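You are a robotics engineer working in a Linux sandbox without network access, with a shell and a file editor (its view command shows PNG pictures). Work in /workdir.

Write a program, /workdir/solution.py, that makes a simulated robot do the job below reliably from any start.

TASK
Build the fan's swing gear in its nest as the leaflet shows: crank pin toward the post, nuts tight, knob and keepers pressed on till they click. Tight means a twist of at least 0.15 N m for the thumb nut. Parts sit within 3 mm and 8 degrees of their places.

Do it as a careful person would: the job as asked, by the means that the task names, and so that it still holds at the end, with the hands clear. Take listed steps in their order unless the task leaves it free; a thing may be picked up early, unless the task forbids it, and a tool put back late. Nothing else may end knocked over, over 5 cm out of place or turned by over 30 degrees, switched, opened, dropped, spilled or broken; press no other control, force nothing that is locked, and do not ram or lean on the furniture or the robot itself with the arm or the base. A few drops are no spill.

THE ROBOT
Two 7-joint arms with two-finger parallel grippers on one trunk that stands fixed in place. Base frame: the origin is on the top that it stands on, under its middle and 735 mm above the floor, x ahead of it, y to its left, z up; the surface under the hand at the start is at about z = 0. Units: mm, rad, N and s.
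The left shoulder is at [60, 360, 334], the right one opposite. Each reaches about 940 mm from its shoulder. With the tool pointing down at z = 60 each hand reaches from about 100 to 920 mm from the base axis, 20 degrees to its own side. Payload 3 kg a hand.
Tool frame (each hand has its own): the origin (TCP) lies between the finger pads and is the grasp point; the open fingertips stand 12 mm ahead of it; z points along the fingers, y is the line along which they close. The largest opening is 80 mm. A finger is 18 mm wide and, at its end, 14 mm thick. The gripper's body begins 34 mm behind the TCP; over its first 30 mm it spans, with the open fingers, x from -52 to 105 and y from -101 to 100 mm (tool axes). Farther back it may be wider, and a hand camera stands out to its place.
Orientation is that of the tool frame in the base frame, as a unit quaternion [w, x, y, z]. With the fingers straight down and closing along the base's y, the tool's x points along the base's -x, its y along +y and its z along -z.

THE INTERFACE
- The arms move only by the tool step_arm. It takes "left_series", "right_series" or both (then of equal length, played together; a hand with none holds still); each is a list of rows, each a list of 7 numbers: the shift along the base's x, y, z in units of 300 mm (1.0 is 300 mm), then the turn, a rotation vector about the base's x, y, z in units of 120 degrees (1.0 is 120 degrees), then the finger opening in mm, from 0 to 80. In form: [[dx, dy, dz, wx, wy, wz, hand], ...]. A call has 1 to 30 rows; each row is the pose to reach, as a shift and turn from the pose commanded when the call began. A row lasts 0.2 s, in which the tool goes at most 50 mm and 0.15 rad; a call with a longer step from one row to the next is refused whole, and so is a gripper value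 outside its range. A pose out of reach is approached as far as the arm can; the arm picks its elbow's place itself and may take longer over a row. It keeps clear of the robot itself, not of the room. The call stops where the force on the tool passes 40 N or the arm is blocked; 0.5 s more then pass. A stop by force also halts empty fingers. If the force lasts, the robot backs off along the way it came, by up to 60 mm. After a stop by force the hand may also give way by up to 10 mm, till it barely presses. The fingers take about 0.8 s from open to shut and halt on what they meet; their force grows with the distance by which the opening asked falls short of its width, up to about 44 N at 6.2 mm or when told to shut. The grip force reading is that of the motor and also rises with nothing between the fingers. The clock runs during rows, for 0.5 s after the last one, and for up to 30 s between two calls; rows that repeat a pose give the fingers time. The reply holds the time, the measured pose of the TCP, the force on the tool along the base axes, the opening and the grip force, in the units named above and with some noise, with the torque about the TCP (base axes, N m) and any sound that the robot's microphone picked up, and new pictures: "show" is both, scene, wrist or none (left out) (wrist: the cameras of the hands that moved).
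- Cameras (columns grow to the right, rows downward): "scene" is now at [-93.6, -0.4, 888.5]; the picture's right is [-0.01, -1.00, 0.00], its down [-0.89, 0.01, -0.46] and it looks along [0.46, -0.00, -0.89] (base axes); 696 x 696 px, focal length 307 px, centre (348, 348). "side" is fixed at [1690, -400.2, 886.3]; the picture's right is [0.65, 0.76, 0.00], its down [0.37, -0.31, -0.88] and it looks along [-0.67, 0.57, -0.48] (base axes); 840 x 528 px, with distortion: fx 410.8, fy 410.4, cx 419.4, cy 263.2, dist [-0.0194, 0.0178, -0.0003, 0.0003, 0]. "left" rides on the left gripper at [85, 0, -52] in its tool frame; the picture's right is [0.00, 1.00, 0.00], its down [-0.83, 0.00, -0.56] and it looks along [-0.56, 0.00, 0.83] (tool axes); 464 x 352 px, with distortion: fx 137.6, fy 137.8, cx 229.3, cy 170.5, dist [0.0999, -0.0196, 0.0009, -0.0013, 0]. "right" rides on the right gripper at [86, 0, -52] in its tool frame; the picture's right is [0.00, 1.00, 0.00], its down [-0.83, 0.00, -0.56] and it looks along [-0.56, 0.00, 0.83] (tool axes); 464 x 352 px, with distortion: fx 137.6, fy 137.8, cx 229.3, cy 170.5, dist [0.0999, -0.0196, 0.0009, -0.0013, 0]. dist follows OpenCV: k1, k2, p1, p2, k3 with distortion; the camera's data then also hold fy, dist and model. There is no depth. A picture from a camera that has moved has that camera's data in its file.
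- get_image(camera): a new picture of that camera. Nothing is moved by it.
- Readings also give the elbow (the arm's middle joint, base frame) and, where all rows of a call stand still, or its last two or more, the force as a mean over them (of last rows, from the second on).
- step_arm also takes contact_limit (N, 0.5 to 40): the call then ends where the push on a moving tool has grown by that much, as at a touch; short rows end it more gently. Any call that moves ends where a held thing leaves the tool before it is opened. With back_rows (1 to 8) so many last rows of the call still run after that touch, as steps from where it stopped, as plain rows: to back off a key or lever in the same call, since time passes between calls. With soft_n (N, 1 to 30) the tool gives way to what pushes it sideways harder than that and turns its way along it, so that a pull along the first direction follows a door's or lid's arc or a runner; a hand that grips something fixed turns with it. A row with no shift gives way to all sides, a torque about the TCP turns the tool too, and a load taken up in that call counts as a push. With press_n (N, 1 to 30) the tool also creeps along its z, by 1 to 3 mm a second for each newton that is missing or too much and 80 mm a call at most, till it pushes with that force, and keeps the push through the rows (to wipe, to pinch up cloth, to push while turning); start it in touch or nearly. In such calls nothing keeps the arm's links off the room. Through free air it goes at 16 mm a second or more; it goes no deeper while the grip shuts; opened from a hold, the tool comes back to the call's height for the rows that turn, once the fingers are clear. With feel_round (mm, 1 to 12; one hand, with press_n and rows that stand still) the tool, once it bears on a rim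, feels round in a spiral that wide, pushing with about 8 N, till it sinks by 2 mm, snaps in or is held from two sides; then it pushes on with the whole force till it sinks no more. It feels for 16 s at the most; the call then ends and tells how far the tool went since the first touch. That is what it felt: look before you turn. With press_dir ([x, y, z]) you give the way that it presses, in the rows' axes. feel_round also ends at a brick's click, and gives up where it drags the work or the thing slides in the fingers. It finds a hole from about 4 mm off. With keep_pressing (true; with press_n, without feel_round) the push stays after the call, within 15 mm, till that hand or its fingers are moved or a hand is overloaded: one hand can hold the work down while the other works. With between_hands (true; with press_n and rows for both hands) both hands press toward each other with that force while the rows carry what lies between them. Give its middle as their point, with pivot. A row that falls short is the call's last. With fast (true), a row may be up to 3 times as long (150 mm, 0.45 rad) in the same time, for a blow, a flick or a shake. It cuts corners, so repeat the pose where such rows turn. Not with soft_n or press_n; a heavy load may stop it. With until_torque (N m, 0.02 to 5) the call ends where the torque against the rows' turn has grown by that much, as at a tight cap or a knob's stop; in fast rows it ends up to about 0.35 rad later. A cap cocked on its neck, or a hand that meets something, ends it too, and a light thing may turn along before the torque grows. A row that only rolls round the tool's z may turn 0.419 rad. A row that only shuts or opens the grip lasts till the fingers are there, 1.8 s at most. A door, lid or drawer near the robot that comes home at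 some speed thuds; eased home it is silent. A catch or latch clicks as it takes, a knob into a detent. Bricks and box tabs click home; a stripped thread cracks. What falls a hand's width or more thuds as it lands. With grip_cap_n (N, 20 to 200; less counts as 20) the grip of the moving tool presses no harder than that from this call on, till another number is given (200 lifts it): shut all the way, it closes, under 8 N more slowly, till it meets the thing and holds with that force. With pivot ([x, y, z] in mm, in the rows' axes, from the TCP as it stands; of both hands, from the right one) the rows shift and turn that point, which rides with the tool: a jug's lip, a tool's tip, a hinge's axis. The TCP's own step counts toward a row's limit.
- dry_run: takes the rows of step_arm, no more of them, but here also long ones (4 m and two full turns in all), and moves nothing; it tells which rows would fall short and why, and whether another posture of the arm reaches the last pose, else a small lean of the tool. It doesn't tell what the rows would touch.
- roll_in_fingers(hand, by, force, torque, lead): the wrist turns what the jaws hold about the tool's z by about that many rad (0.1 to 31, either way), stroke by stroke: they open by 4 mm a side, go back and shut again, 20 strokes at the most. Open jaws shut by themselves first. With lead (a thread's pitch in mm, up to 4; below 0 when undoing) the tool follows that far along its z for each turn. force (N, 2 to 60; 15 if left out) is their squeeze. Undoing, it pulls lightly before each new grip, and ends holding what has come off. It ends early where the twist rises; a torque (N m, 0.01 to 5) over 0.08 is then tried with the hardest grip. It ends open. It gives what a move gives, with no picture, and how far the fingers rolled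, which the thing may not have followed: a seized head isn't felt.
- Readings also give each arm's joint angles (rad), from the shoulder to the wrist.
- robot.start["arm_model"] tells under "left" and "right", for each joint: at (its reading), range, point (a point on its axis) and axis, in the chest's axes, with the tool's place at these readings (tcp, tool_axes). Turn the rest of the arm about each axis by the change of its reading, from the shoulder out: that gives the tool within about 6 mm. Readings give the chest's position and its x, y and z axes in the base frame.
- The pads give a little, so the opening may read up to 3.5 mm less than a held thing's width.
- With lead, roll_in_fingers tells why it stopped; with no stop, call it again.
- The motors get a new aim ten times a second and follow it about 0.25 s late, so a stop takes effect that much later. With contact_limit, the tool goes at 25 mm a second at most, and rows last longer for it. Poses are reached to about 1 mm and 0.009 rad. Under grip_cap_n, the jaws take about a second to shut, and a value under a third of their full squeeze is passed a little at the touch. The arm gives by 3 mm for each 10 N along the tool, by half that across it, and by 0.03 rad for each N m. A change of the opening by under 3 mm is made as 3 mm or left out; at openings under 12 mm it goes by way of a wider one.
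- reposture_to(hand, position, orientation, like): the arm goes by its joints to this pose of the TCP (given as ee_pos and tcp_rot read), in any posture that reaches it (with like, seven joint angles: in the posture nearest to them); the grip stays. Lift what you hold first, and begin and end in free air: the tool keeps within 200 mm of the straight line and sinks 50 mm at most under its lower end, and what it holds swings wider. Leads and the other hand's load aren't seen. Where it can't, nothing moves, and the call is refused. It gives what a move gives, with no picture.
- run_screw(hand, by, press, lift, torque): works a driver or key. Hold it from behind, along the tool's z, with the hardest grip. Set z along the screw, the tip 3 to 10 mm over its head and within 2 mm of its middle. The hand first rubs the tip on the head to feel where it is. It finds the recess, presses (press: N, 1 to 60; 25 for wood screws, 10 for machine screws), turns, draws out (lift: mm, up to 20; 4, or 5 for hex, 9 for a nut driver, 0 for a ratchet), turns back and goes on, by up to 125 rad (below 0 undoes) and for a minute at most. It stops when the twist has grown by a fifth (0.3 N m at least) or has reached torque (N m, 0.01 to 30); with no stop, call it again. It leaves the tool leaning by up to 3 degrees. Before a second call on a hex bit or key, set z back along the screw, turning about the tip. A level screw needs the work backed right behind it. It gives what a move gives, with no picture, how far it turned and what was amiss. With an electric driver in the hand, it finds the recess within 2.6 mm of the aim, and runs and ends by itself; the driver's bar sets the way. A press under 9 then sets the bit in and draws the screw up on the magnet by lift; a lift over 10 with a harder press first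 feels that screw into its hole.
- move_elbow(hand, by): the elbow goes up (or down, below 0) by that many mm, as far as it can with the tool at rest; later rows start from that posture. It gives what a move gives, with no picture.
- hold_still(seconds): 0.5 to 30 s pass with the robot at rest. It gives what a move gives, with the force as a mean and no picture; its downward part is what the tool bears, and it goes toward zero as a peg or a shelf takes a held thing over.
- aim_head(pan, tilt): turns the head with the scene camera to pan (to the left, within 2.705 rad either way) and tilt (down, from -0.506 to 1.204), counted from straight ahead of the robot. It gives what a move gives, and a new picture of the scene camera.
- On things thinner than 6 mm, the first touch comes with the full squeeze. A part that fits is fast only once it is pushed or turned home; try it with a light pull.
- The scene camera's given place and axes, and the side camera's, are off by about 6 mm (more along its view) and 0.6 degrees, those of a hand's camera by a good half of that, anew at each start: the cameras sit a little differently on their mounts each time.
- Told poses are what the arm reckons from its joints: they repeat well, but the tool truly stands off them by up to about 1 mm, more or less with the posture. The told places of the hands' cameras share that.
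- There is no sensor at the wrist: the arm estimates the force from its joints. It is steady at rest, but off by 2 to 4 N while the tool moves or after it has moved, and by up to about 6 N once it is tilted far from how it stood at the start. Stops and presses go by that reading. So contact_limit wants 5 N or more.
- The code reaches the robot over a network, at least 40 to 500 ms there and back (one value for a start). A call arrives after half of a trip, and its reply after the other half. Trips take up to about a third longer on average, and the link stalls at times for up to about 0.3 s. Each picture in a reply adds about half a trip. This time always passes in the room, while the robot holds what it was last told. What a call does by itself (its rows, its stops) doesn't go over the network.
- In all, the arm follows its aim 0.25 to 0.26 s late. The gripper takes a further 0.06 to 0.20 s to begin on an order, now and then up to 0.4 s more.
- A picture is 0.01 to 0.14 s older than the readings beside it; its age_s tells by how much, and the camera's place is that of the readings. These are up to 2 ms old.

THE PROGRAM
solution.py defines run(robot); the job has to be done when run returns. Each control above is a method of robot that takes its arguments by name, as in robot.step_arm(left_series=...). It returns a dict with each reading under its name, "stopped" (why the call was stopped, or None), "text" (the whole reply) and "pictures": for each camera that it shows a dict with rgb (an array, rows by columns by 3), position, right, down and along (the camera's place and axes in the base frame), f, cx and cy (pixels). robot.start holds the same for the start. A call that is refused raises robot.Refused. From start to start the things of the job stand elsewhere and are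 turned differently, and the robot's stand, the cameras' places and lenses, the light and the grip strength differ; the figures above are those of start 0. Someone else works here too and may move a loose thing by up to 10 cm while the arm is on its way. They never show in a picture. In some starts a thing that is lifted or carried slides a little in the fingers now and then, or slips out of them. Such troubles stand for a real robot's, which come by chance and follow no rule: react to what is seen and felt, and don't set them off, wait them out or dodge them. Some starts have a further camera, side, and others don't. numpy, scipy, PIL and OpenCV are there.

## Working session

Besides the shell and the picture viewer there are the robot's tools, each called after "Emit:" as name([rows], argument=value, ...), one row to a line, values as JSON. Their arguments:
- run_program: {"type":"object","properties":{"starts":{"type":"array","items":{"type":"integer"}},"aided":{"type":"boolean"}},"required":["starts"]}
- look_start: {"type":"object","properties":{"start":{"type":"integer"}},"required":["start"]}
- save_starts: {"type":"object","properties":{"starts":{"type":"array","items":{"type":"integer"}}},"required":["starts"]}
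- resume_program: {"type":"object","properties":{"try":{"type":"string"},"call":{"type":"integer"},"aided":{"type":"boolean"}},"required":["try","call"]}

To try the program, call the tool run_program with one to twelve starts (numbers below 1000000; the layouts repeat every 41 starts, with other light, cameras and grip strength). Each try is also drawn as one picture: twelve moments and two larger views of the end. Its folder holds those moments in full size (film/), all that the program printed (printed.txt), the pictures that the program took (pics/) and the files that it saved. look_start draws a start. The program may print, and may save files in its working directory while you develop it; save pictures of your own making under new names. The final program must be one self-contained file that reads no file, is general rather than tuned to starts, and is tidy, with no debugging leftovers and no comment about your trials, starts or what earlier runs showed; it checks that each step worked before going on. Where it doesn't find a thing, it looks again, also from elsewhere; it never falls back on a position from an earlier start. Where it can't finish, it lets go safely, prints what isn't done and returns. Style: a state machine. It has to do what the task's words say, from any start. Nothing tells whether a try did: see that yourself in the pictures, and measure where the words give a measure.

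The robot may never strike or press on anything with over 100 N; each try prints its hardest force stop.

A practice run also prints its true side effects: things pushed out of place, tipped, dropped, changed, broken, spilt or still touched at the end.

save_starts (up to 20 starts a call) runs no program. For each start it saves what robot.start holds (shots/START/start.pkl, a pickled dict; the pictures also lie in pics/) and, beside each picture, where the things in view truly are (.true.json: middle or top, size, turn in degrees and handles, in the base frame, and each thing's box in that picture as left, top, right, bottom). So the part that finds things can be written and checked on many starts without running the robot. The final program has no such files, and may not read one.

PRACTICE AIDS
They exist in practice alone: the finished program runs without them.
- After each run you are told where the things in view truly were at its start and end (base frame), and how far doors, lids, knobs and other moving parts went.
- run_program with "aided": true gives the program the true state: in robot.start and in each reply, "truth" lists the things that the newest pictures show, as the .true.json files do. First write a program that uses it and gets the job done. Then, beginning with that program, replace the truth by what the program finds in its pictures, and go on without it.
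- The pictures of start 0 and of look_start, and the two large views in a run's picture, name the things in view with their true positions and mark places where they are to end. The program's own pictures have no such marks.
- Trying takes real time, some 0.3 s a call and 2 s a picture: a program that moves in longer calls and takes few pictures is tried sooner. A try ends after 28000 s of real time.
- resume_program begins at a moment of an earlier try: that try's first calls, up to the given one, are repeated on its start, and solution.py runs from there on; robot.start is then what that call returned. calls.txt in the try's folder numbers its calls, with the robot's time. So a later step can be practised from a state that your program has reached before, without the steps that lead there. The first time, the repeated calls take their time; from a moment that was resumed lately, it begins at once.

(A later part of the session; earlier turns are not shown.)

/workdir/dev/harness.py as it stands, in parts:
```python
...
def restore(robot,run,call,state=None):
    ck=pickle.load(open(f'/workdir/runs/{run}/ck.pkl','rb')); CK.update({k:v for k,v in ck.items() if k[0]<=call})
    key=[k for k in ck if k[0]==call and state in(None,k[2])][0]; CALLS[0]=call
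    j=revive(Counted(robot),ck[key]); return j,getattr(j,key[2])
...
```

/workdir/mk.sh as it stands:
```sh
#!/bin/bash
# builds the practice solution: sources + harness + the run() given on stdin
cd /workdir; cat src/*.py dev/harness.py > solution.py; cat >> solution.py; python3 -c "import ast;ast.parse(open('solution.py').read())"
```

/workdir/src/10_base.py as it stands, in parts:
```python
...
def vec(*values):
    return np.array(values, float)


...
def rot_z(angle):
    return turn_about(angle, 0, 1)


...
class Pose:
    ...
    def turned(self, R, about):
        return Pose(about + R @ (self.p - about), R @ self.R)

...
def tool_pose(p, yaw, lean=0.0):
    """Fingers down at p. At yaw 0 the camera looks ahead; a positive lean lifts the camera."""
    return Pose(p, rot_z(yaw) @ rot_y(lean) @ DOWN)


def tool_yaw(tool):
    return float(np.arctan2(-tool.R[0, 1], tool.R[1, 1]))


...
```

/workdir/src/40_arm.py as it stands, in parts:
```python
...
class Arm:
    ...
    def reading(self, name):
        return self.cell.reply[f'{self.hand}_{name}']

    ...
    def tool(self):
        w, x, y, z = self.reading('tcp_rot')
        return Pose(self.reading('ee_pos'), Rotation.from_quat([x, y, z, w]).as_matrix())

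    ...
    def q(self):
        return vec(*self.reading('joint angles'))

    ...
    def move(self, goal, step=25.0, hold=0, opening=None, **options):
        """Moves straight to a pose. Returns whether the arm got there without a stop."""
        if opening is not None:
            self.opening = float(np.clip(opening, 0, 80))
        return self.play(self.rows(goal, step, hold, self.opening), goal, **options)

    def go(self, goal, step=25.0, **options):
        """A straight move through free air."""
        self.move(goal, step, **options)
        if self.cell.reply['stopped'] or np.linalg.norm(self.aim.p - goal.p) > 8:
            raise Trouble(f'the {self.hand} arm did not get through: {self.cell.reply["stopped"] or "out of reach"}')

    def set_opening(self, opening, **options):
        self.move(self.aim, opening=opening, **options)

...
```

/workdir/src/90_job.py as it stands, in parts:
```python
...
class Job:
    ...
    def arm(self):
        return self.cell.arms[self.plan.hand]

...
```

```bash
cd /workdir; head -14 runs/022_start0/printed.txt | cut -c1-220
```

```text
[402.33  50.2   75.22] [401.19  49.88  59.93]
start yaw 89.0 q7 -3.34 [400.5  50.7  76.4] w 37.5 F [ 0.4 -2.   1.6] M [0.43, 0.31, 0.02] None [([401.0, 50.0, 67.0], 17.0), ([360.0, 32.0, 45.0], -90.0)] 708.0
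unwound yaw 58.2 q7 -3.64 [401.4  50.5  76. ] w 37.5 F [ 0.2 -2.   0.7] M [0.17, 0.17, 0.28] None [([401.0, 50.0, 67.0], 17.0), ([360.0, 32.0, 45.0], -90.0)] 711.0
free yaw 58.2 q7 -3.64 [401.   50.3  75.8] w 37.5 F [ 0.1 -2.1  0.9] M [0.17, 0.17, 0.27] None [([401.0, 50.0, 67.0], 17.0), ([360.0, 32.0, 45.0], -90.0)] 711.7
free yaw 58.2 q7 -3.64 [401.   50.3  75.8] w 37.5 F [ 0.1 -1.8  0.8] M [0.14, 0.16, 0.26] None [([401.0, 50.0, 67.0], 17.0), ([360.0, 32.0, 45.0], -90.0)] 712.5
free yaw 58.0 q7 -3.64 [401.   50.3  75.8] w 37.5 F [ 0.  -1.8  0.7] M [0.15, 0.15, 0.27] None [([401.0, 50.0, 67.0], 17.0), ([360.0, 32.0, 45.0], -90.0)] 713.2
free yaw 58.2 q7 -3.64 [401.   50.3  75.8] w 37.5 F [ 0.  -1.9  0.9] M [0.15, 0.16, 0.26] None [([401.0, 50.0, 67.0], 17.0), ([360.0, 32.0, 45.0], -90.0)] 713.9
free yaw 81.0 q7 -3.24 [401.3  49.8  75.4] w 37.5 F [0.4 0.6 1.6] M [-0.09, 0.19, 0.13] None [([401.0, 50.0, 67.0], 17.0), ([360.0, 32.0, 45.0], -90.0)] 717.2
shut yaw 80.9 q7 -3.24 [400.7  49.9  75.3] w 23.5 F [-2.2 -0.2  2.4] M [0.03, 0.12, 0.14] None [([401.0, 50.0, 67.0], 17.0), ([360.0, 32.0, 45.0], -90.0)] 718.1
run yaw 57.9 q7 -3.64 [401.2  50.   75.3] w 23.5 F [-0.2 -0.9  0.9] M [0.27, 0.53, -0.05] None [([401.0, 50.0, 67.0], -7.0), ([360.0, 32.0, 45.0], -90.0)] 719.5
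step yaw 57.9 q7 -3.64 [401.2  50.   75.3] w 23.5 F [-0.3 -1.2  1. ] M [0.27, 0.49, -0.05] None [([401.0, 50.0, 67.0], -7.0), ([360.0, 32.0, 45.0], -90.0)] 720.2
step yaw 57.9 q7 -3.64 [401.2  50.   75.3] w 23.5 F [-0.4 -1.4  1. ] M [0.3, 0.48, -0.05] None [([401.0, 50.0, 67.0], -7.0), ([360.0, 32.0, 45.0], -90.0)] 721.0
step yaw 57.9 q7 -3.64 [401.2  50.   75.3] w 23.5 F [-0.5 -1.3  0.9] M [0.28, 0.47, -0.04] None [([401.0, 50.0, 67.0], -7.0), ([360.0, 32.0, 45.0], -90.0)] 721.7
step yaw 58.0 q7 -3.64 [401.2  50.   75.3] w 23.5 F [-0.4 -1.4  0.9] M [0.3, 0.49, -0.02] None [([402.0, 50.0, 67.0], -7.0), ([360.0, 32.0, 45.0], -90.0)] 722.5
```

```bash
cd /workdir && ./mk.sh <<'E'
def run(robot):
    j,_=restore(robot,'021_start0',337,'screw'); c=j.cell; c.reply=robot.start; arm=j.arm; arm.aim=arm.tool; arm.opening=37
    axis=j.plan.goal.p
    def nut(): return [(t['centre'],t['yaw']) for t in c.reply.get('truth',[]) if t['name'] in('thumb nut','gear case') and t['centre'][2]>30]
    def tell(w): print(w,'yaw %.1f'%np.degrees(tool_yaw(arm.tool)),'q7 %.2f'%arm.q[6],arm.tool.p,'w',arm.width,'F',arm.force,'M',arm.reading('moment'),c.reply['stopped'] and c.reply['stopped'][:90],nut(),c.reply['time_s'])
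    def turn(a,hold=0,**o): return arm.move(arm.aim.turned(rot_z(-a),axis),hold=hold,**o)
    print(j.home.p,axis); tell('start')
    arm.go(tool_pose(vec(*axis[:2],j.home.p[2]),tool_yaw(arm.aim)),hold=1)
    turn(-2);turn(-2,2); tell('unwound')
    for k in range(3): turn(0.1,2); tell('free')
    arm.set_opening(0); tell('shut')
    turn(1.7,2); tell('run')
    for k in range(22): turn(0.06,2); tell('step')
    arm.set_opening(37); turn(0.0,2); tell('open')
    turn(0.06,2); tell('free')
    turn(-0.3,2); tell('free back')
    arm.set_opening(0); tell('shut')
    for k in range(8): turn(-0.04,2); tell('back')
    print('x'*3000)
E
```

```text
(no output)
```

Emit:
resume_program(try="021_start0", call=339, aided=true)

```text
start 0: the program ran to its end; ended at 766 s after 43 calls; force stops 0; side effects: sg nut0 is still touched; picture: runs/023_start0/film.png
truly, at the start (base frame, mm): worm shaft middle [294.0, 220.0, 26.0], turned -90.0 degrees; clutch spindle middle [270.0, 300.0, 44.0], turned -90.0 degrees; idler gear middle [428.0, 297.0, 23.0], turned 142.0 degrees; crank gear middle [338.0, 314.0, 44.0], turned -12.0 degrees; worm gear middle [417.0, 244.0, 20.0], turned 165.0 degrees; gear case lid middle [430.0, -175.0, 23.0], turned -90.0 degrees; swing link middle [335.0, -150.0, 23.0], turned -90.0 degrees; thumb nut middle [259.0, -103.0, 19.0], turned -156.0 degrees; thumb nut middle [140.0, -249.0, 7.0], turned 85.0 degrees; pull knob middle [204.0, -385.0, 9.0], turned 158.0 degrees; link keeper middle [477.0, -273.0, 18.0], turned -108.0 degrees; link keeper middle [331.0, -378.0, 6.0], turned -165.0 degrees; swing gear leaflet middle [632.0, 50.0, 133.0], turned -90.0 degrees; gear case middle [360.0, 32.0, 45.0], turned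 -90.0 degrees; swing gear board middle [360.0, 50.0, 14.0], turned -90.0 degrees
truly, at the end (base frame, mm): worm shaft middle [354.0, 101.0, 33.0], turned -89.0 degrees; crank gear middle [360.0, 26.0, 47.0], turned -92.0 degrees; gear case lid middle [360.0, 55.0, 49.0], turned -89.0 degrees; swing link middle [335.0, -150.0, 23.0], turned -90.0 degrees; thumb nut middle [401.0, 50.0, 66.0], turned -132.0 degrees; thumb nut middle [140.0, -249.0, 7.0], turned 85.0 degrees; pull knob middle [204.0, -385.0, 9.0], turned 158.0 degrees; link keeper middle [477.0, -273.0, 18.0], turned -109.0 degrees; link keeper middle [331.0, -378.0, 6.0], turned -165.0 degrees; gear case middle [360.0, 32.0, 45.0], turned -89.0 degrees; swing gear board middle [360.0, 50.0, 14.0], turned -90.0 degrees; swing gear leaflet middle [632.0, 50.0, 133.0], turned -90.0 degrees
xxxxxxxxxxxxxxxxxxxxxxxxxxxxxxxxxxxxxxxxxxxxxxxxxxxxxxxxxxxxxxxxxxxxxxxxxxxxxxxxxxxxxxxxxxxxxxxxxxxxxxxxxxxxxxxxxxxxxxxxxxxxxxxxxxxxxxxxxxxxxxxxxxxxxxxxxxxxxxxxxxxxxxxxxxxxxxxxxxxxxxxxxxxxxxxxxxxxxxxxxxxxxxxxxxxxxxxxxxxxxxxxxxxxxxxxxxxxxxxxxxxxxxxxxxxxxxxxxxxxxxxxxxxxxxxxxxxxxxxxxxxxxxxxxxxxxxxxxxxxxxxxxxxxxxxxxxxxxxxxxxxxxxxxxxxxxxxxxxxxxxxxxxxxxxxxxxxxxxxxxxxxxxxxxxxxxxxxxxxxxxxxxxxxxxxxxxxxxxxxxxxxxxxxxxxxxxxxxxxxxxxxxxxxxxxxxxxxxxxxxxxxxxxxxxxxxxxxxxxxxxxxxxxxxxxxxxxxxxxxxxxxxxxxxxxxxxxxxxxxxxxxxxxxxxxxxxxxxxxxxxxxxxxxxxxxxxxxxxxxxxxxxxxxxxxxxxxxxxxxxxxxxxxxxxxxxxxxxxxxxxxxxxxxxxxxxxxxxxxxxxxxxxxxxxxxxxxxxxxxxxxxxxxxxxxxxxxxxxxxxxxxxxxxxxxxxxxxxxxxxxxxxxxxxxxxxxxxxxxxxxxxxxxxxxxxxxxxxxxxxxxxxxxxxxxxxxxxxxxxxxxxxxxxxxxxxxxxxxxxxxxxxxxxxxxxxxxxxxxxxxxxxxxxxxxxxxxxxxxxxxxxxxxxxxxxxxxxxxxxxxxxxxxxxxxxxxxxxxxxxxxxxxxxxxxxxxxxxxxxxxxxxxxxxxxxxxxxxxxxxxxxxxxxxxxxxxxxxxxxxxxxxxxxxxxxxxxxxxxxxxxxxxxxxxxxxxxxxxxxxxxxxxxxxxxxxxxxxxxxxxxxxxxxxxxxxxxxxxxxxxxxxxxxxxxxxxxxxxxxxxxxxxxxxxxxxxxxxxxxxxxxxxxxxxxxxxxxxxxxxxxxxxxxxxxxxxxxxxxxxxxxxxxxxxxxxxxxxxxxxxxxxxxxxxxxxxxxxxxxxxxxxxxxxxxxxxxxxxxxxxxxxxxxxxxxxxxxxxxxxxxxxxxxxxxxxxxxxxxxxxxxxxxxxxxxxxxxxxxxxxxxxxxxxxxxxxxxxxxxxxxxxxxxxxxxxxxxxxxxxxxxxxxxxxxxxxxxxxxxxxxxxxxxxxxxxxxxxxxxxxxxxxxxxxxxxxxxxxxxxxxxxxxxxxxxxxxxxxxxxxxxxxxxxxxxxxxxxxxxxxxxxxxxxxxxxxxxxxxxxxxxxxxxxxxxxxxxxxxxxxxxxxxxxxxxxxxxxxxxxxxxxxxxxxxxxxxxxxxxxxxxxxxxxxxxxxxxxxxxxxxxxxxxxxxxxxxxxxxxxxxxxxxxxxxxxxxxxxxxxxxxxxxxxxxxxxxxxxxxxxxxxxxxxxxxxxxxxxxxxxxxxxxxxxxxxxxxxxxxxxxxxxxxxxxxxxxxxxxxxxxxx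xxxxxxxxxxxxxxxxxxxxxxxxxxxxxxxxxxxxxxxxxxxxxxxxxxxxxxxxxxxxxxxxxxxxxxxxxxxxxxxxxxxxxxxxxxxxxxxxxxxxxxxxxxxxxxxxxxxxxxxxxxxxxxxxxxxxxxxxxxxxxxxxxxxxxxxxxxxxxxxxxxxxxxxxxxxxxxxxxxxxxxxxxxxxxxxxxxxxxxxxxxxxxxxxxxxxxxxxxxxxxxxxxxxxxxxxxxxxxxxxxxxxxxxxxxxxxxxxxxxxxxxxxxxxxxxxxxxxxxxxxxxxxxxxxxxxxxxxxxxxxxxxxxxxxxxxxxxxxxxxxxxxxxxxxxxxxxxxxxxxxxxxxxxxxxxxxxxxxxxxxxxxxxxxxxxxxxxxxxxxxxxxxxxxxxxxxxxxxxxxxxxxxxxxxxxxxxxxxxxxxxxxxxxxxxxxxxxxxxxxxxxxxxxxxxxxxxxxxxxxxxxxxxxxxxxxxxxxxxxxxxxxxxxxxxxxxxxxxxxxxxxxxxxxxxxxxxxxxxxxxxxxxxxxxxxxxxxxxxxxxxxxxxxxxxxxxxxxxxxxxxxxxxxxxxxxxxxxxxxxxxxxxxxxxxxxxxxxxxxxxxxxxxxxxxxxxxxxxxxxxxxxxxxxxxxxxxxxxxxxxxxxxxxxxxxxxxxxxxxxxxxxxxxxxxxxxxxxxxxxxxxxxxxxxxxxxxxxxxxxxxxxxxxxxxxxxxxxxxxxxxxxxxxxxxxxxxxxxxxxxxxxxxxxxxxxxxxxxxxxxxxxxxxxxxxxxxxxxxxxxxxxxxxxxxxxxxxxxxxxxxxxxxxxxxxxxxxxxxxxxxxxxxxxxxxxxxxxxxxxxxxxxxxxxxxxxxxxxxxxxxxxxxxxxxxxxxxxxxxxxxxxxxxxxxxxxxxxxxxxxxxxxxxxxxxxxxxxxxxxxxxxxxxxxxxxxxxxxxxxxxxxxxxxxxxxxxxxxxxxxxxxxxxxxxxxxx
```

```bash
cd /workdir; head -42 runs/023_start0/printed.txt | cut -c1-200
```

```text
[402.33  50.2   75.22] [401.19  49.88  59.93]
start yaw 89.0 q7 -3.34 [400.5  50.7  76.4] w 37.5 F [ 0.4 -2.   1.6] M [0.43, 0.31, 0.02] None [([401.0, 50.0, 67.0], 17.0), ([360.0, 32.0, 45.0], -90.0)] 708.0
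unwound yaw -41.6 q7 0.19 [401.   50.2  75.3] w 37.5 F [0.1 0.6 1.5] M [0.05, 0.18, 0.03] None [([401.0, 50.0, 67.0], 17.0), ([360.0, 32.0, 45.0], -90.0)] 717.4
free yaw -47.4 q7 0.10 [401.1  50.3  75.3] w 37.5 F [ 1.3 -1.4  1.7] M [-0.02, 0.28, 0.02] None [([401.0, 50.0, 67.0], 17.0), ([360.0, 32.0, 45.0], -90.0)] 718.5
free yaw -53.3 q7 0.01 [401.   50.2  75.4] w 37.5 F [ 2.  -1.6  1.7] M [0.23, 0.37, 0.02] None [([401.0, 50.0, 67.0], 17.0), ([360.0, 32.0, 45.0], -90.0)] 719.6
free yaw -58.8 q7 -0.07 [400.9  50.1  75.4] w 37.5 F [0.8 0.2 2. ] M [0.01, 0.19, 0.2] None [([401.0, 50.0, 67.0], 17.0), ([360.0, 32.0, 45.0], -90.0)] 720.8
shut yaw -58.7 q7 -0.07 [401.   50.1  75.4] w 23.2 F [1.1 0.  1.9] M [0.08, 0.15, 0.25] None [([401.0, 50.0, 67.0], 13.0), ([360.0, 32.0, 45.0], -90.0)] 721.7
run yaw -156.5 q7 -1.58 [399.9  50.4  75.2] w 23.2 F [-1.6  1.3  2.6] M [-0.18, 0.25, 0.16] None [([401.0, 50.0, 66.0], -85.0), ([360.0, 32.0, 45.0], -90.0)] 725.7
step yaw -159.7 q7 -1.63 [399.9  50.4  75.1] w 23.2 F [-1.1  1.5  3.1] M [-0.13, 0.3, -0.16] None [([401.0, 50.0, 66.0], -88.0), ([360.0, 32.0, 45.0], -90.0)] 726.8
step yaw -163.2 q7 -1.68 [400.   50.4  75.1] w 23.2 F [-0.8  1.   2.9] M [-0.1, 0.5, 0.02] None [([401.0, 50.0, 66.0], -92.0), ([360.0, 32.0, 45.0], -90.0)] 728.0
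step yaw -166.8 q7 -1.74 [400.   50.4  75.1] w 23.2 F [-0.4 -0.6  2.8] M [0.34, 0.38, 0.12] None [([401.0, 50.0, 66.0], -95.0), ([360.0, 32.0, 45.0], -90.0)] 729.1
step yaw -170.1 q7 -1.79 [400.   50.5  75.1] w 23.2 F [-1.4  0.   1.2] M [0.36, 0.47, -0.01] None [([401.0, 50.0, 66.0], -99.0), ([360.0, 32.0, 45.0], -90.0)] 730.2
step yaw -173.7 q7 -1.84 [400.1  50.5  75.1] w 23.2 F [-1.4  0.8  2.2] M [0.04, 0.27, 0.16] None [([401.0, 50.0, 66.0], -102.0), ([360.0, 32.0, 45.0], -90.0)] 731.4
step yaw -176.9 q7 -1.89 [400.1  50.5  75.1] w 23.2 F [-1.9  0.2  3.1] M [0.02, 0.39, 0.08] None [([401.0, 50.0, 66.0], -105.0), ([360.0, 32.0, 45.0], -90.0)] 732.5
step yaw 179.7 q7 -1.94 [400.2  50.4  75.1] w 23.2 F [-0.2  0.4  2.1] M [0.01, 0.26, 0.08] None [([401.0, 50.0, 66.0], -109.0), ([360.0, 32.0, 45.0], -90.0)] 733.7
step yaw 176.4 q7 -1.98 [400.2  50.2  75.1] w 23.2 F [-0.7  2.   2.5] M [-0.16, 0.18, 0.28] None [([401.0, 50.0, 66.0], -112.0), ([360.0, 32.0, 45.0], -91.0)] 734.8
step yaw 172.9 q7 -2.04 [400.2  50.2  75.1] w 23.2 F [ 0.  -1.6  2.4] M [0.14, 0.05, 0.23] None [([401.0, 50.0, 66.0], -115.0), ([360.0, 32.0, 45.0], -91.0)] 736.0
step yaw 169.9 q7 -2.09 [400.2  50.2  75.1] w 23.2 F [ 0.2 -2.6  1.1] M [0.32, 0.16, 0.26] None [([401.0, 50.0, 66.0], -118.0), ([360.0, 32.0, 45.0], -91.0)] 737.1
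step yaw 166.3 q7 -2.14 [400.2  50.2  75.1] w 23.2 F [ 0.  -0.1 -1.1] M [-0.01, 0.27, 0.23] None [([401.0, 50.0, 66.0], -121.0), ([360.0, 32.0, 45.0], -91.0)] 738.4
step yaw 162.8 q7 -2.19 [400.2  50.3  75.1] w 23.2 F [ 0.  -0.5  2. ] M [0.07, 0.2, 0.3] None [([401.0, 50.0, 66.0], -124.0), ([360.0, 32.0, 45.0], -91.0)] 739.5
step yaw 159.6 q7 -2.24 [400.3  50.3  75.1] w 23.2 F [0.2 0.4 1.9] M [-0.19, 0.18, 0.17] None [([401.0, 50.0, 66.0], -127.0), ([360.0, 32.0, 45.0], -91.0)] 740.7
step yaw 156.0 q7 -2.30 [400.3  50.3  75.1] w 23.2 F [-0.2 -0.6  0.8] M [0.17, -0.02, 0.4] None [([401.0, 50.0, 66.0], -130.0), ([360.0, 32.0, 45.0], -91.0)] 741.8
step yaw 152.8 q7 -2.35 [400.3  50.4  75.1] w 23.2 F [-1.2 -2.2  1. ] M [0.27, 0.12, 0.41] None [([401.0, 50.0, 66.0], -132.0), ([360.0, 32.0, 45.0], -91.0)] 743.0
step yaw 149.3 q7 -2.40 [400.4  50.4  75.1] w 23.2 F [ 1.8 -0.5  2. ] M [-0.08, 0.44, 0.36] None [([401.0, 50.0, 66.0], -135.0), ([360.0, 32.0, 45.0], -91.0)] 744.1
step yaw 146.0 q7 -2.45 [400.4  50.4  75.1] w 23.2 F [ 1.4 -0.9  2.2] M [0.19, 0.34, 0.25] None [([401.0, 50.0, 66.0], -137.0), ([360.0, 32.0, 45.0], -91.0)] 745.2
step yaw 142.4 q7 -2.50 [400.4  50.4  75.1] w 23.5 F [ 0.2 -1.8  1.4] M [0.1, 0.24, 0.4] None [([401.0, 50.0, 66.0], -137.0), ([360.0, 32.0, 45.0], -91.0)] 746.4
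step yaw 139.0 q7 -2.56 [400.6  50.2  75.1] w 23.8 F [-0.6 -1.4  0.5] M [0.2, 0.04, 0.33] None [([401.0, 50.0, 66.0], -138.0), ([360.0, 32.0, 45.0], -91.0)] 747.5
step yaw 135.3 q7 -2.62 [400.6  50.2  75.1] w 24.0 F [-0.4 -1.2  1.6] M [0.27, 0.04, 0.06] None [([401.0, 50.0, 66.0], -138.0), ([360.0, 32.0, 45.0], -91.0)] 748.7
step yaw 131.8 q7 -2.67 [400.7  50.3  75.2] w 24.0 F [ 0.8 -0.6  1.9] M [0.13, 0.18, 0.23] None [([401.0, 50.0, 66.0], -138.0), ([360.0, 32.0, 45.0], -91.0)] 749.8
step yaw 128.6 q7 -2.72 [400.7  50.3  75.2] w 24.0 F [-0.9  0.2  1.2] M [0.0, 0.1, 0.17] None [([401.0, 50.0, 66.0], -138.0), ([360.0, 32.0, 45.0], -91.0)] 751.0
open yaw 128.3 q7 -2.72 [400.6  50.2  75.1] w 37.0 F [ 0.  -0.5  1.8] M [0.08, 0.15, -0.08] None [([401.0, 50.0, 66.0], -138.0), ([360.0, 32.0, 45.0], -91.0)] 753.2
free yaw 124.6 q7 -2.77 [400.6  50.2  75.1] w 37.0 F [ 1.8 -0.2  1.6] M [0.06, 0.14, 0.14] None [([401.0, 50.0, 66.0], -138.0), ([360.0, 32.0, 45.0], -91.0)] 754.4
free back yaw 142.0 q7 -2.51 [400.5  50.1  75.9] w 37.0 F [ 1.4 -0.9  2.2] M [-0.01, 0.19, 0.24] None [([401.0, 50.0, 66.0], -138.0), ([360.0, 32.0, 45.0], -91.0)] 755.9
shut yaw 142.0 q7 -2.51 [400.6  50.2  75.9] w 23.5 F [ 1.7 -0.2  2.4] M [0.01, 0.24, 0.28] None [([401.0, 50.0, 66.0], -138.0), ([360.0, 32.0, 45.0], -91.0)] 756.9
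back yaw 144.1 q7 -2.48 [400.6  50.2  75.9] w 23.2 F [ 2.3 -1.9  1.7] M [0.2, 0.43, 0.29] None [([401.0, 50.0, 66.0], -138.0), ([360.0, 32.0, 45.0], -91.0)] 758.0
back yaw 146.5 q7 -2.44 [400.7  50.2  75.9] w 23.2 F [ 3.2 -1.2  1.7] M [0.02, 0.51, 0.05] None [([401.0, 50.0, 66.0], -138.0), ([360.0, 32.0, 45.0], -91.0)] 759.2
back yaw 148.7 q7 -2.41 [400.7  50.2  75.9] w 23.2 F [ 2.3 -0.6  1.6] M [-0.05, 0.3, -0.05] None [([401.0, 50.0, 66.0], -138.0), ([360.0, 32.0, 45.0], -91.0)] 760.3
back yaw 150.8 q7 -2.38 [400.7  50.4  75.8] w 23.2 F [ 2.3 -0.1  2.1] M [-0.05, 0.25, -0.1] None [([401.0, 50.0, 66.0], -137.0), ([360.0, 32.0, 45.0], -90.0)] 761.5
back yaw 152.9 q7 -2.35 [400.9  50.7  75.8] w 23.2 F [1.7 2.3 2.3] M [-0.26, 0.25, -0.12] None [([401.0, 50.0, 66.0], -136.0), ([360.0, 32.0, 45.0], -89.0)] 762.6
back yaw 155.4 q7 -2.31 [401.   50.6  75.8] w 23.2 F [1.6 0.1 1.5] M [-0.13, 0.36, -0.16] None [([401.0, 50.0, 66.0], -135.0), ([360.0, 32.0, 45.0], -89.0)] 763.8
back yaw 157.4 q7 -2.27 [401.   50.6  75.7] w 23.2 F [ 2.8 -1.3  1.7] M [0.28, 0.48, -0.14] None [([401.0, 50.0, 66.0], -134.0), ([360.0, 32.0, 45.0], -89.0)] 764.9
back yaw 159.7 q7 -2.24 [401.   50.6  75.7] w 23.2 F [ 1.3 -0.3  0.3] M [-0.09, 0.48, -0.08] None [([401.0, 50.0, 66.0], -132.0), ([360.0, 32.0, 45.0], -89.0)] 766.1
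```

```bash
cd /workdir && cat > /tmp/y.py <<'E'
import pickle,sys,numpy as np,glob
for run in sys.argv[1:]:
    T=pickle.load(open(f'/workdir/runs/{run}/trace.pkl','rb')); CK=sorted(pickle.load(open(f'/workdir/runs/{run}/ck.pkl','rb')))
    last=None; out=[]
    for n,name,k,r in T:
        if isinstance(r,str): continue
        st=[c for c in CK if c[0]<n][-1] if n>0 else None
        for t in r.get('truth',[]):
            if t['name']=='crank gear' and st[1]>=4 and st[2] not in('choose','approach','grip','carry') or t['name']=='crank gear' and st[1]>4:
                if t['yaw']!=last: out.append(f"{n}/{st[1]}{st[2][:3]}{'F' if 'feel_round' in k else ''}:{t['yaw']+90:.0f}"); last=t['yaw']
    print(run,*out)
E
python3 /tmp/y.py 021_start{0,1,3,4,5,7,8,10,11}; for s in 0 1 2 3 4 5 7 8 10 11; do grep -B1 "^  verify" runs/021_start$s/dev.txt | grep -v "^--" | paste - - | sed 's/.*step \([0-9]*\) \(.*\): verify.*verify/\1/' | sed "s/^/s$s /"; done | sort -k2,2n -s | cut -c1-125 | awk '$2==0||$2==2||$2==4||$2==5||$2==6||$2>=10'
```

```text
021_start0 234/4ali:0 235/4ali:-1 241/4insF:-3 338/8scr:-2 340/8scr:-3 364/8car:4 365/8car:5 370/8ali:6 372/8ins:7 373/8insF:12 376/8ali:10 378/8ali:9 381/8ins:10 382/8insF:13
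021_start1 242/4ali:2 248/4insF:1 451/10insF:-11 477/11insF:-10 480/11pre:-11 505/12ins:-10 506/12pre:-9 507/12pre:-7 508/12rel:-6
021_start3 255/4ali:1 257/4insF:2 343/7ins:1 369/8scr:2 370/8scr:1 395/8car:2 400/8insF:5 403/8ali:1 407/8ali:2 408/8ins:1 409/8insF:6
021_start4 256/4ali:-1 378/8scr:-2 402/8car:2 404/8car:1 420/8ali:0 421/8ins:1 422/8insF:3
021_start5 233/4ali:-2 389/10ins:-3 390/10insF:-2 440/12pre:-1
021_start7 238/4ali:0 241/4ali:-1 244/4ins:0 387/9scr:-1 411/9car:-5 420/9ins:-4 421/9insF:0 422/9rec:-1 424/9ali:-3 428/9ali:-4 430/9insF:1 431/9rec:0 433/9ali:-2 439/9insF:0
021_start8 238/4ali:-1 241/4ali:-2 352/8scr:-1 403/9ins:-2 434/10insF:-1 485/12ins:1 486/12pre:2 487/12pre:4
021_start10 268/4set:64 270/4set:62 271/4set:61 292/4ali:-3 397/8scr:-2 430/9ins:-3
021_start11 246/4ali:0 468/12pre:1 470/12rel:0 498/13pre:1 499/13rel:0
s0 0 [ 0.06 -0.93 -0.48] [ 0.06  2.14 -0.  ] 0.57 TRUE [(([-0.7 , -0.29,  0.07]), (-90.0, 0))] -90.0
s1 0 [-0.35 -1.11 -0.43] [ 0.08  2.5  -0.  ] 0.67 TRUE [(([-0.27, -0.49,  0.19]), (-90.0, 8))] -89.8
s2 0 [-0.27 -1.66 -0.41] [0.02 0.81 0.  ] 0.56 TRUE [(([-0.56, -1.72,  0.19]), (-90.0, 10))] -90.1
s3 0 [ 0.54 -1.19 -0.81] [ 0.03  1.43 -0.  ] 0.57 TRUE [(([ 0.12,  0.04, -0.28]), (-90.0, 0))] -90.1
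s4 0 [ 1.3  -0.93 -0.44] [-0.03  0.92  0.  ] 0.59 TRUE [(([ 1.6 , -0.35,  0.06]), (-90.0, 9))] -89.9
s5 0 [-0.66 -1.07 -0.99] [-0.07  1.97 -0.  ] 0.57 TRUE [(([-0.27, -0.65, -0.  ]), (-90.0, 0))] -90.1
s7 0 [-0.57 -0.83 -0.71] [ 0.01  2.23 -0.  ] 0.53 TRUE [(([-0.76, -0.73,  0.43]), (-90.0, 0))] -89.9
s8 0 [-0.12 -0.99 -0.69] [-0.03  2.02 -0.  ] 0.53 TRUE [(([-1.05, -0.23,  0.64]), (-90.0, 0))] -90.2
s10 0 [-0.44 -0.55 -0.16] [-0.08  1.2   0.  ] 0.61 TRUE [(([-0.19, -0.37,  0.19]), (-90.0, 0))] -89.9
s11 0 [ 0.2  -0.73  0.14] [-0.    0.47  0.  ] 0.61 TRUE [(([ 0.08, -0.16,  0.14]), (-90.0, 10))] -90.0
s0 2 [ 0.27 -0.77 -0.1 ] [-1.59  0.2   0.  ] 0.49 TRUE [(([-0.2 ,  0.11,  0.57]), (-78.0, 0))] 10.0
s1 2 [ 0.06 -0.92  0.03] [-1.89  0.27  0.  ] 0.72 TRUE [(([ 0.15, -0.11,  0.69]), (-78.0, 0))] 10.2
s2 2 [-0.81 -0.23  0.31] [-1.4   0.14  0.  ] 0.36 TRUE [(([-1.03, -1.31,  0.69]), (-78.0, 0))] 9.9
s3 2 [ 0.21 -0.24 -0.32] [ 0.41 -0.16 -0.  ] 0.53 TRUE [(([-0.35,  0.45,  0.22]), (-78.0, 0))] 9.9
s4 2 [-0.4   0.62 -0.03] [ 0.89 -0.36 -0.  ] 0.53 TRUE [(([-0.94,  0.04,  0.56]), (149.0, 0))] -119.9
s5 2 [-0.64 -0.03 -0.12] [ 0.26 -0.02  0.  ] 0.43 TRUE [(([ 0.26, -0.24,  0.5 ]), (-79.0, 0))] 9.9
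s7 2 [ 0.34 -1.22 -0.1 ] [-1.29  0.27  0.  ] 0.44 TRUE [(([ 0.71, -0.34,  0.93]), (-79.0, 0))] 10.1
s8 2 [ 0.19 -0.71  0.39] [-1.2 -0.2  0. ] 0.44 TRUE [(([-0.48,  0.19,  1.14]), (-78.0, 0))] 9.8
s10 2 [ 0.07 -0.37 -0.13] [-0.81  0.07  0.  ] 0.49 TRUE [(([0.29, 0.02, 0.69]), (-79.0, 0))] 10.1
s11 2 [ 0.44 -0.52  0.64] [ 1.11 -0.61 -0.  ] 0.73 TRUE [(([ 0.58, -0.76,  0.64]), (-78.0, 0))] 10.0
s0 4 [0.8  0.11 0.1 ] [-0.72  0.97  0.13] 0.67 TRUE [(([-0.18,  0.11,  0.42]), (-93.0, 0))] -90.0
s1 4 [ 0.11 -0.85 -0.25] [-0.36  0.74 -0.36] 0.78 TRUE [(([-0.06, -0.11,  0.54]), (-89.0, 0))] -89.8
s3 4 [ 0.02 -0.08  0.49] [-0.42  0.7   1.4 ] 0.76 TRUE [(([-0.27,  0.45,  0.07]), (-88.0, 0))] -90.1
s4 4 [-0.01  0.75 -0.26] [-0.52 -0.36 -0.79] 0.66 TRUE [(([-1.03,  0.04,  0.41]), (-91.0, 0))] -89.9
s5 4 [ 0.03  0.21 -0.08] [-0.27  1.01  1.  ] 0.63 TRUE [(([ 0.35, -0.24,  0.35]), (-92.0, 0))] -90.1
s7 4 [-0.02 -0.4   0.37] [-0.5  -0.03 -0.39] 0.76 TRUE [(([-0.39, -0.34,  0.78]), (-90.0, 0))] -89.9
s8 4 [ 0.04 -0.26  0.83] [-0.48  0.46 -1.15] 0.72 TRUE [(([-0.29,  0.19,  0.99]), (-92.0, 0))] -90.2
s10 4 [-0.23 -0.14 -0.63] [-0.58  0.29  0.98] 0.73 TRUE [(([0.23, 0.02, 0.54]), (-93.0, 0))] -89.9
s11 4 [ 0.22 -1.36 -0.36] [-0.24  1.01 -2.05] 0.75 TRUE [(([ 0.59, -0.76,  0.49]), (-90.0, 0))] -90.0
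s0 5 [1.09 0.25 1.11] [-0.19 -0.81 -0.  ] 0.45 TRUE [(([0.8 , 1.11, 0.27]), (-156.0, 0))] 170.0
s1 5 [ 0.74 -0.59  1.23] [-0.23 -0.41  0.  ] 0.55 TRUE [(([ 1.15, -1.11,  0.39]), (48.0, 0))] -59.8
s3 5 [-0.32  0.17  1.38] [-1.05  0.74  0.  ] 0.48 TRUE [(([-0.35,  0.45, -0.08]), (127.0, 0))] -80.1
s4 5 [-0.08 -0.04 -0.03] [-0.89 -0.58 -0.  ] 0.38 TRUE [(([0.06, 0.04, 0.26]), (64.0, 0))] 70.1
s5 5 [0.28 0.36 0.77] [-0.38  0.11 -0.  ] 0.33 TRUE [(([ 0.26, -0.24,  0.2 ]), (139.0, 0))] -50.1
s7 5 [ 0.48 -0.44  1.21] [ 0.14 -0.5  -0.  ] 0.32 TRUE [(([ 0.71, -1.34,  0.63]), (-77.0, 0))] 20.1
s8 5 [0.2  0.47 1.71] [-0.57 -0.71  0.  ] 0.48 TRUE [(([-0.48,  0.19,  0.84]), (106.0, 0))] -90.2
s10 5 [0.66 0.28 0.89] [-0.16 -0.67 -0.  ] 0.34 TRUE [(([0.29, 0.02, 0.39]), (-89.0, 0))] 30.1
s11 5 [-0.1  -0.54  1.22] [-0.69  0.24 -0.  ] 0.4 TRUE [(([0.58, 0.24, 0.34]), (-15.0, 0))] 160.0
s0 6 [0.15 0.83 0.31] [0.35 0.75 0.  ] 0.8 TRUE [(([-0.2 ,  0.11,  0.22]), (59.0, 0))] 130.0
s1 6 [ 1.36 -0.16  0.06] [-0.13 -0.9   0.  ] 0.69 TRUE [(([ 1.15, -0.11,  0.34]), (-129.0, 0))] 10.2
s3 6 [-0.36  0.17  1.  ] [0.27 1.2  0.  ] 0.73 TRUE [(([-0.35,  0.45, -0.13]), (-11.0, 0))] -40.1
s4 6 [-1.74  0.4   0.59] [-0.51  0.2  -0.  ] 0.43 TRUE [(([-2.94,  2.04,  0.21]), (32.0, 4))] 110.1
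s5 6 [0.06 0.61 1.01] [-0.12  1.51  0.  ] 0.58 TRUE [(([-0.74, -0.24,  0.15]), (-176.0, 0))] -40.1
s7 6 [ 0.83 -0.21  0.97] [ 0.42  0.22 -0.  ] 0.75 TRUE [(([ 0.71, -0.34,  0.58]), (-13.0, 0))] -19.9
s8 6 [-0.37 -0.36  0.22] [-0.59  0.35  0.  ] 0.58 TRUE [(([-0.48,  0.19,  0.79]), (-169.0, 0))] -40.2
s10 6 [0.49 0.25 0.86] [-0.09  0.6  -0.  ] 0.65 TRUE [(([0.29, 0.02, 0.34]), (9.0, 0))] -39.9
s11 6 [-0.53  0.01 -0.33] [ 1.27 -0.02  0.  ] 0.77 TRUE [(([0.58, 0.24, 0.29]), (-60.0, 0))] 60.0
s1 10 [-1.58  0.88 -0.13] [-0.21 -0.93  1.67] 0.76 TRUE [(([-1.19,  0.4 ,  0.39]), (-88.0, 0))] -89.8
s5 10 [ 0.31 -0.8   0.68] [ 0.06 -1.86 -0.34] 0.84 TRUE [(([ 0.41, -0.73,  0.2 ]), (-90.0, 0))] -90.1
s8 10 [-0.39  0.64  1.07] [-0.1  -1.4   0.11] 0.81 TRUE [(([-1.17,  0.7 ,  0.84]), (-90.0, 0))] -90.2
s10 10 [-0.92 -0.34  0.57] [-0.15 -1.36 -0.06] 0.85 TRUE [(([-0.8 , -0.47,  0.39]), (-90.0, 0))] -89.9
s11 10 [ 0.14 -0.54  0.26] [ 0.11 -1.31  0.27] 0.81 TRUE [(([ 0.59, -0.25,  0.34]), (-90.0, 0))] -90.0
s1 11 [0.36 0.11 1.33] [-0.75  1.53 -0.  ] 0.64 TRUE [(([ 0.15, -0.11,  0.69]), (179.0, 0))] 100.2
s5 11 [ 0.08 -0.21  1.32] [-0.24  0.35 -0.  ] 0.64 TRUE [(([ 0.26, -0.24,  0.5 ]), (110.0, 0))] 119.9
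s8 11 [0.07 0.45 1.93] [-1.63  1.79  0.  ] 0.64 TRUE [(([-0.48,  0.19,  1.14]), (-127.0, 0))] -70.2
s10 11 [ 0.64 -0.52  1.1 ] [-0.51  0.42  0.  ] 0.63 TRUE [(([ 0.29, -0.98,  0.69]), (170.0, 0))] 70.1
s11 11 [ 0.02 -0.21  1.63] [-1.47  1.19 -0.  ] 0.66 TRUE [(([0.58, 0.24, 0.64]), (-86.0, 0))] 140.0
s1 12 [-1.1   0.28  0.17] [0.54 0.08 0.  ] 0.61 TRUE [(([   2.91, -355.12,  -57.11]), (50.0, 0)), (([-1.09, -0.12, -0.11]), (
s5 12 [ 0.09 -0.5   0.87] [-0.17  0.36  0.  ] 0.55 TRUE [(([  44.37, -387.25,  -57.3 ]), (-141.0, 0)), (([ 0.37, -1.25, -0.3 
s8 12 [ 0.57 -0.16  1.13] [-0.    0.35  0.  ] 0.54 TRUE [(([  61.73, -356.8 ,  -56.66]), (-67.0, 0)), (([-0.27, -0.8 ,  0.34]
s10 12 [-0.41 -0.33 -0.33] [-0.43  0.02 -0.  ] 0.62 TRUE [(([-0.76, -0.98, -0.11]), (161.0, 0))] 170.1
s11 12 [ 0.65 -0.16  0.67] [0.17 1.64 0.  ] 0.63 TRUE [(([ 111.58, -251.75,  -57.16]), (53.0, 0)), (([ 0.58,  0.25, -0.16]), 
s1 13 [ 0.14 -0.69  0.52] [-0.66  0.47  0.  ] 0.66 TRUE [(([-0.31, -0.11, -0.11]), (98.0, 0)), (([-1.31, 56.89, -0.11]), (117
s5 13 [-0.23 -0.74  0.34] [-1.04 -0.47  0.  ] 0.55 TRUE [(([ 0.46, -0.24, -0.3 ]), (-92.0, 0)), (([ 0.46, 56.76, -0.3 ]), (10
s8 13 [ 0.56 -0.77 -0.34] [-2.15 -2.38  0.  ] 0.53 TRUE [(([0.92, 0.19, 0.34]), (-17.0, 0)), (([ 0.92, 56.19,  0.34]), (-171.
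s10 13 [-1.13 -0.27 -0.04] [-0.89 -0.33  0.  ] 0.61 TRUE [(([-0.84, 57.02, -0.11]), (161.0, 0)), (([-0.84,  0.02, -0.11]), (3
s11 13 [ 0.6  -0.69  0.51] [-0.36  0.63 -0.  ] 0.67 TRUE [(([ 0.6 ,  0.25, -0.16]), (94.0, 0)), (([ 0.6 , 57.25, -0.16]), (-1
```

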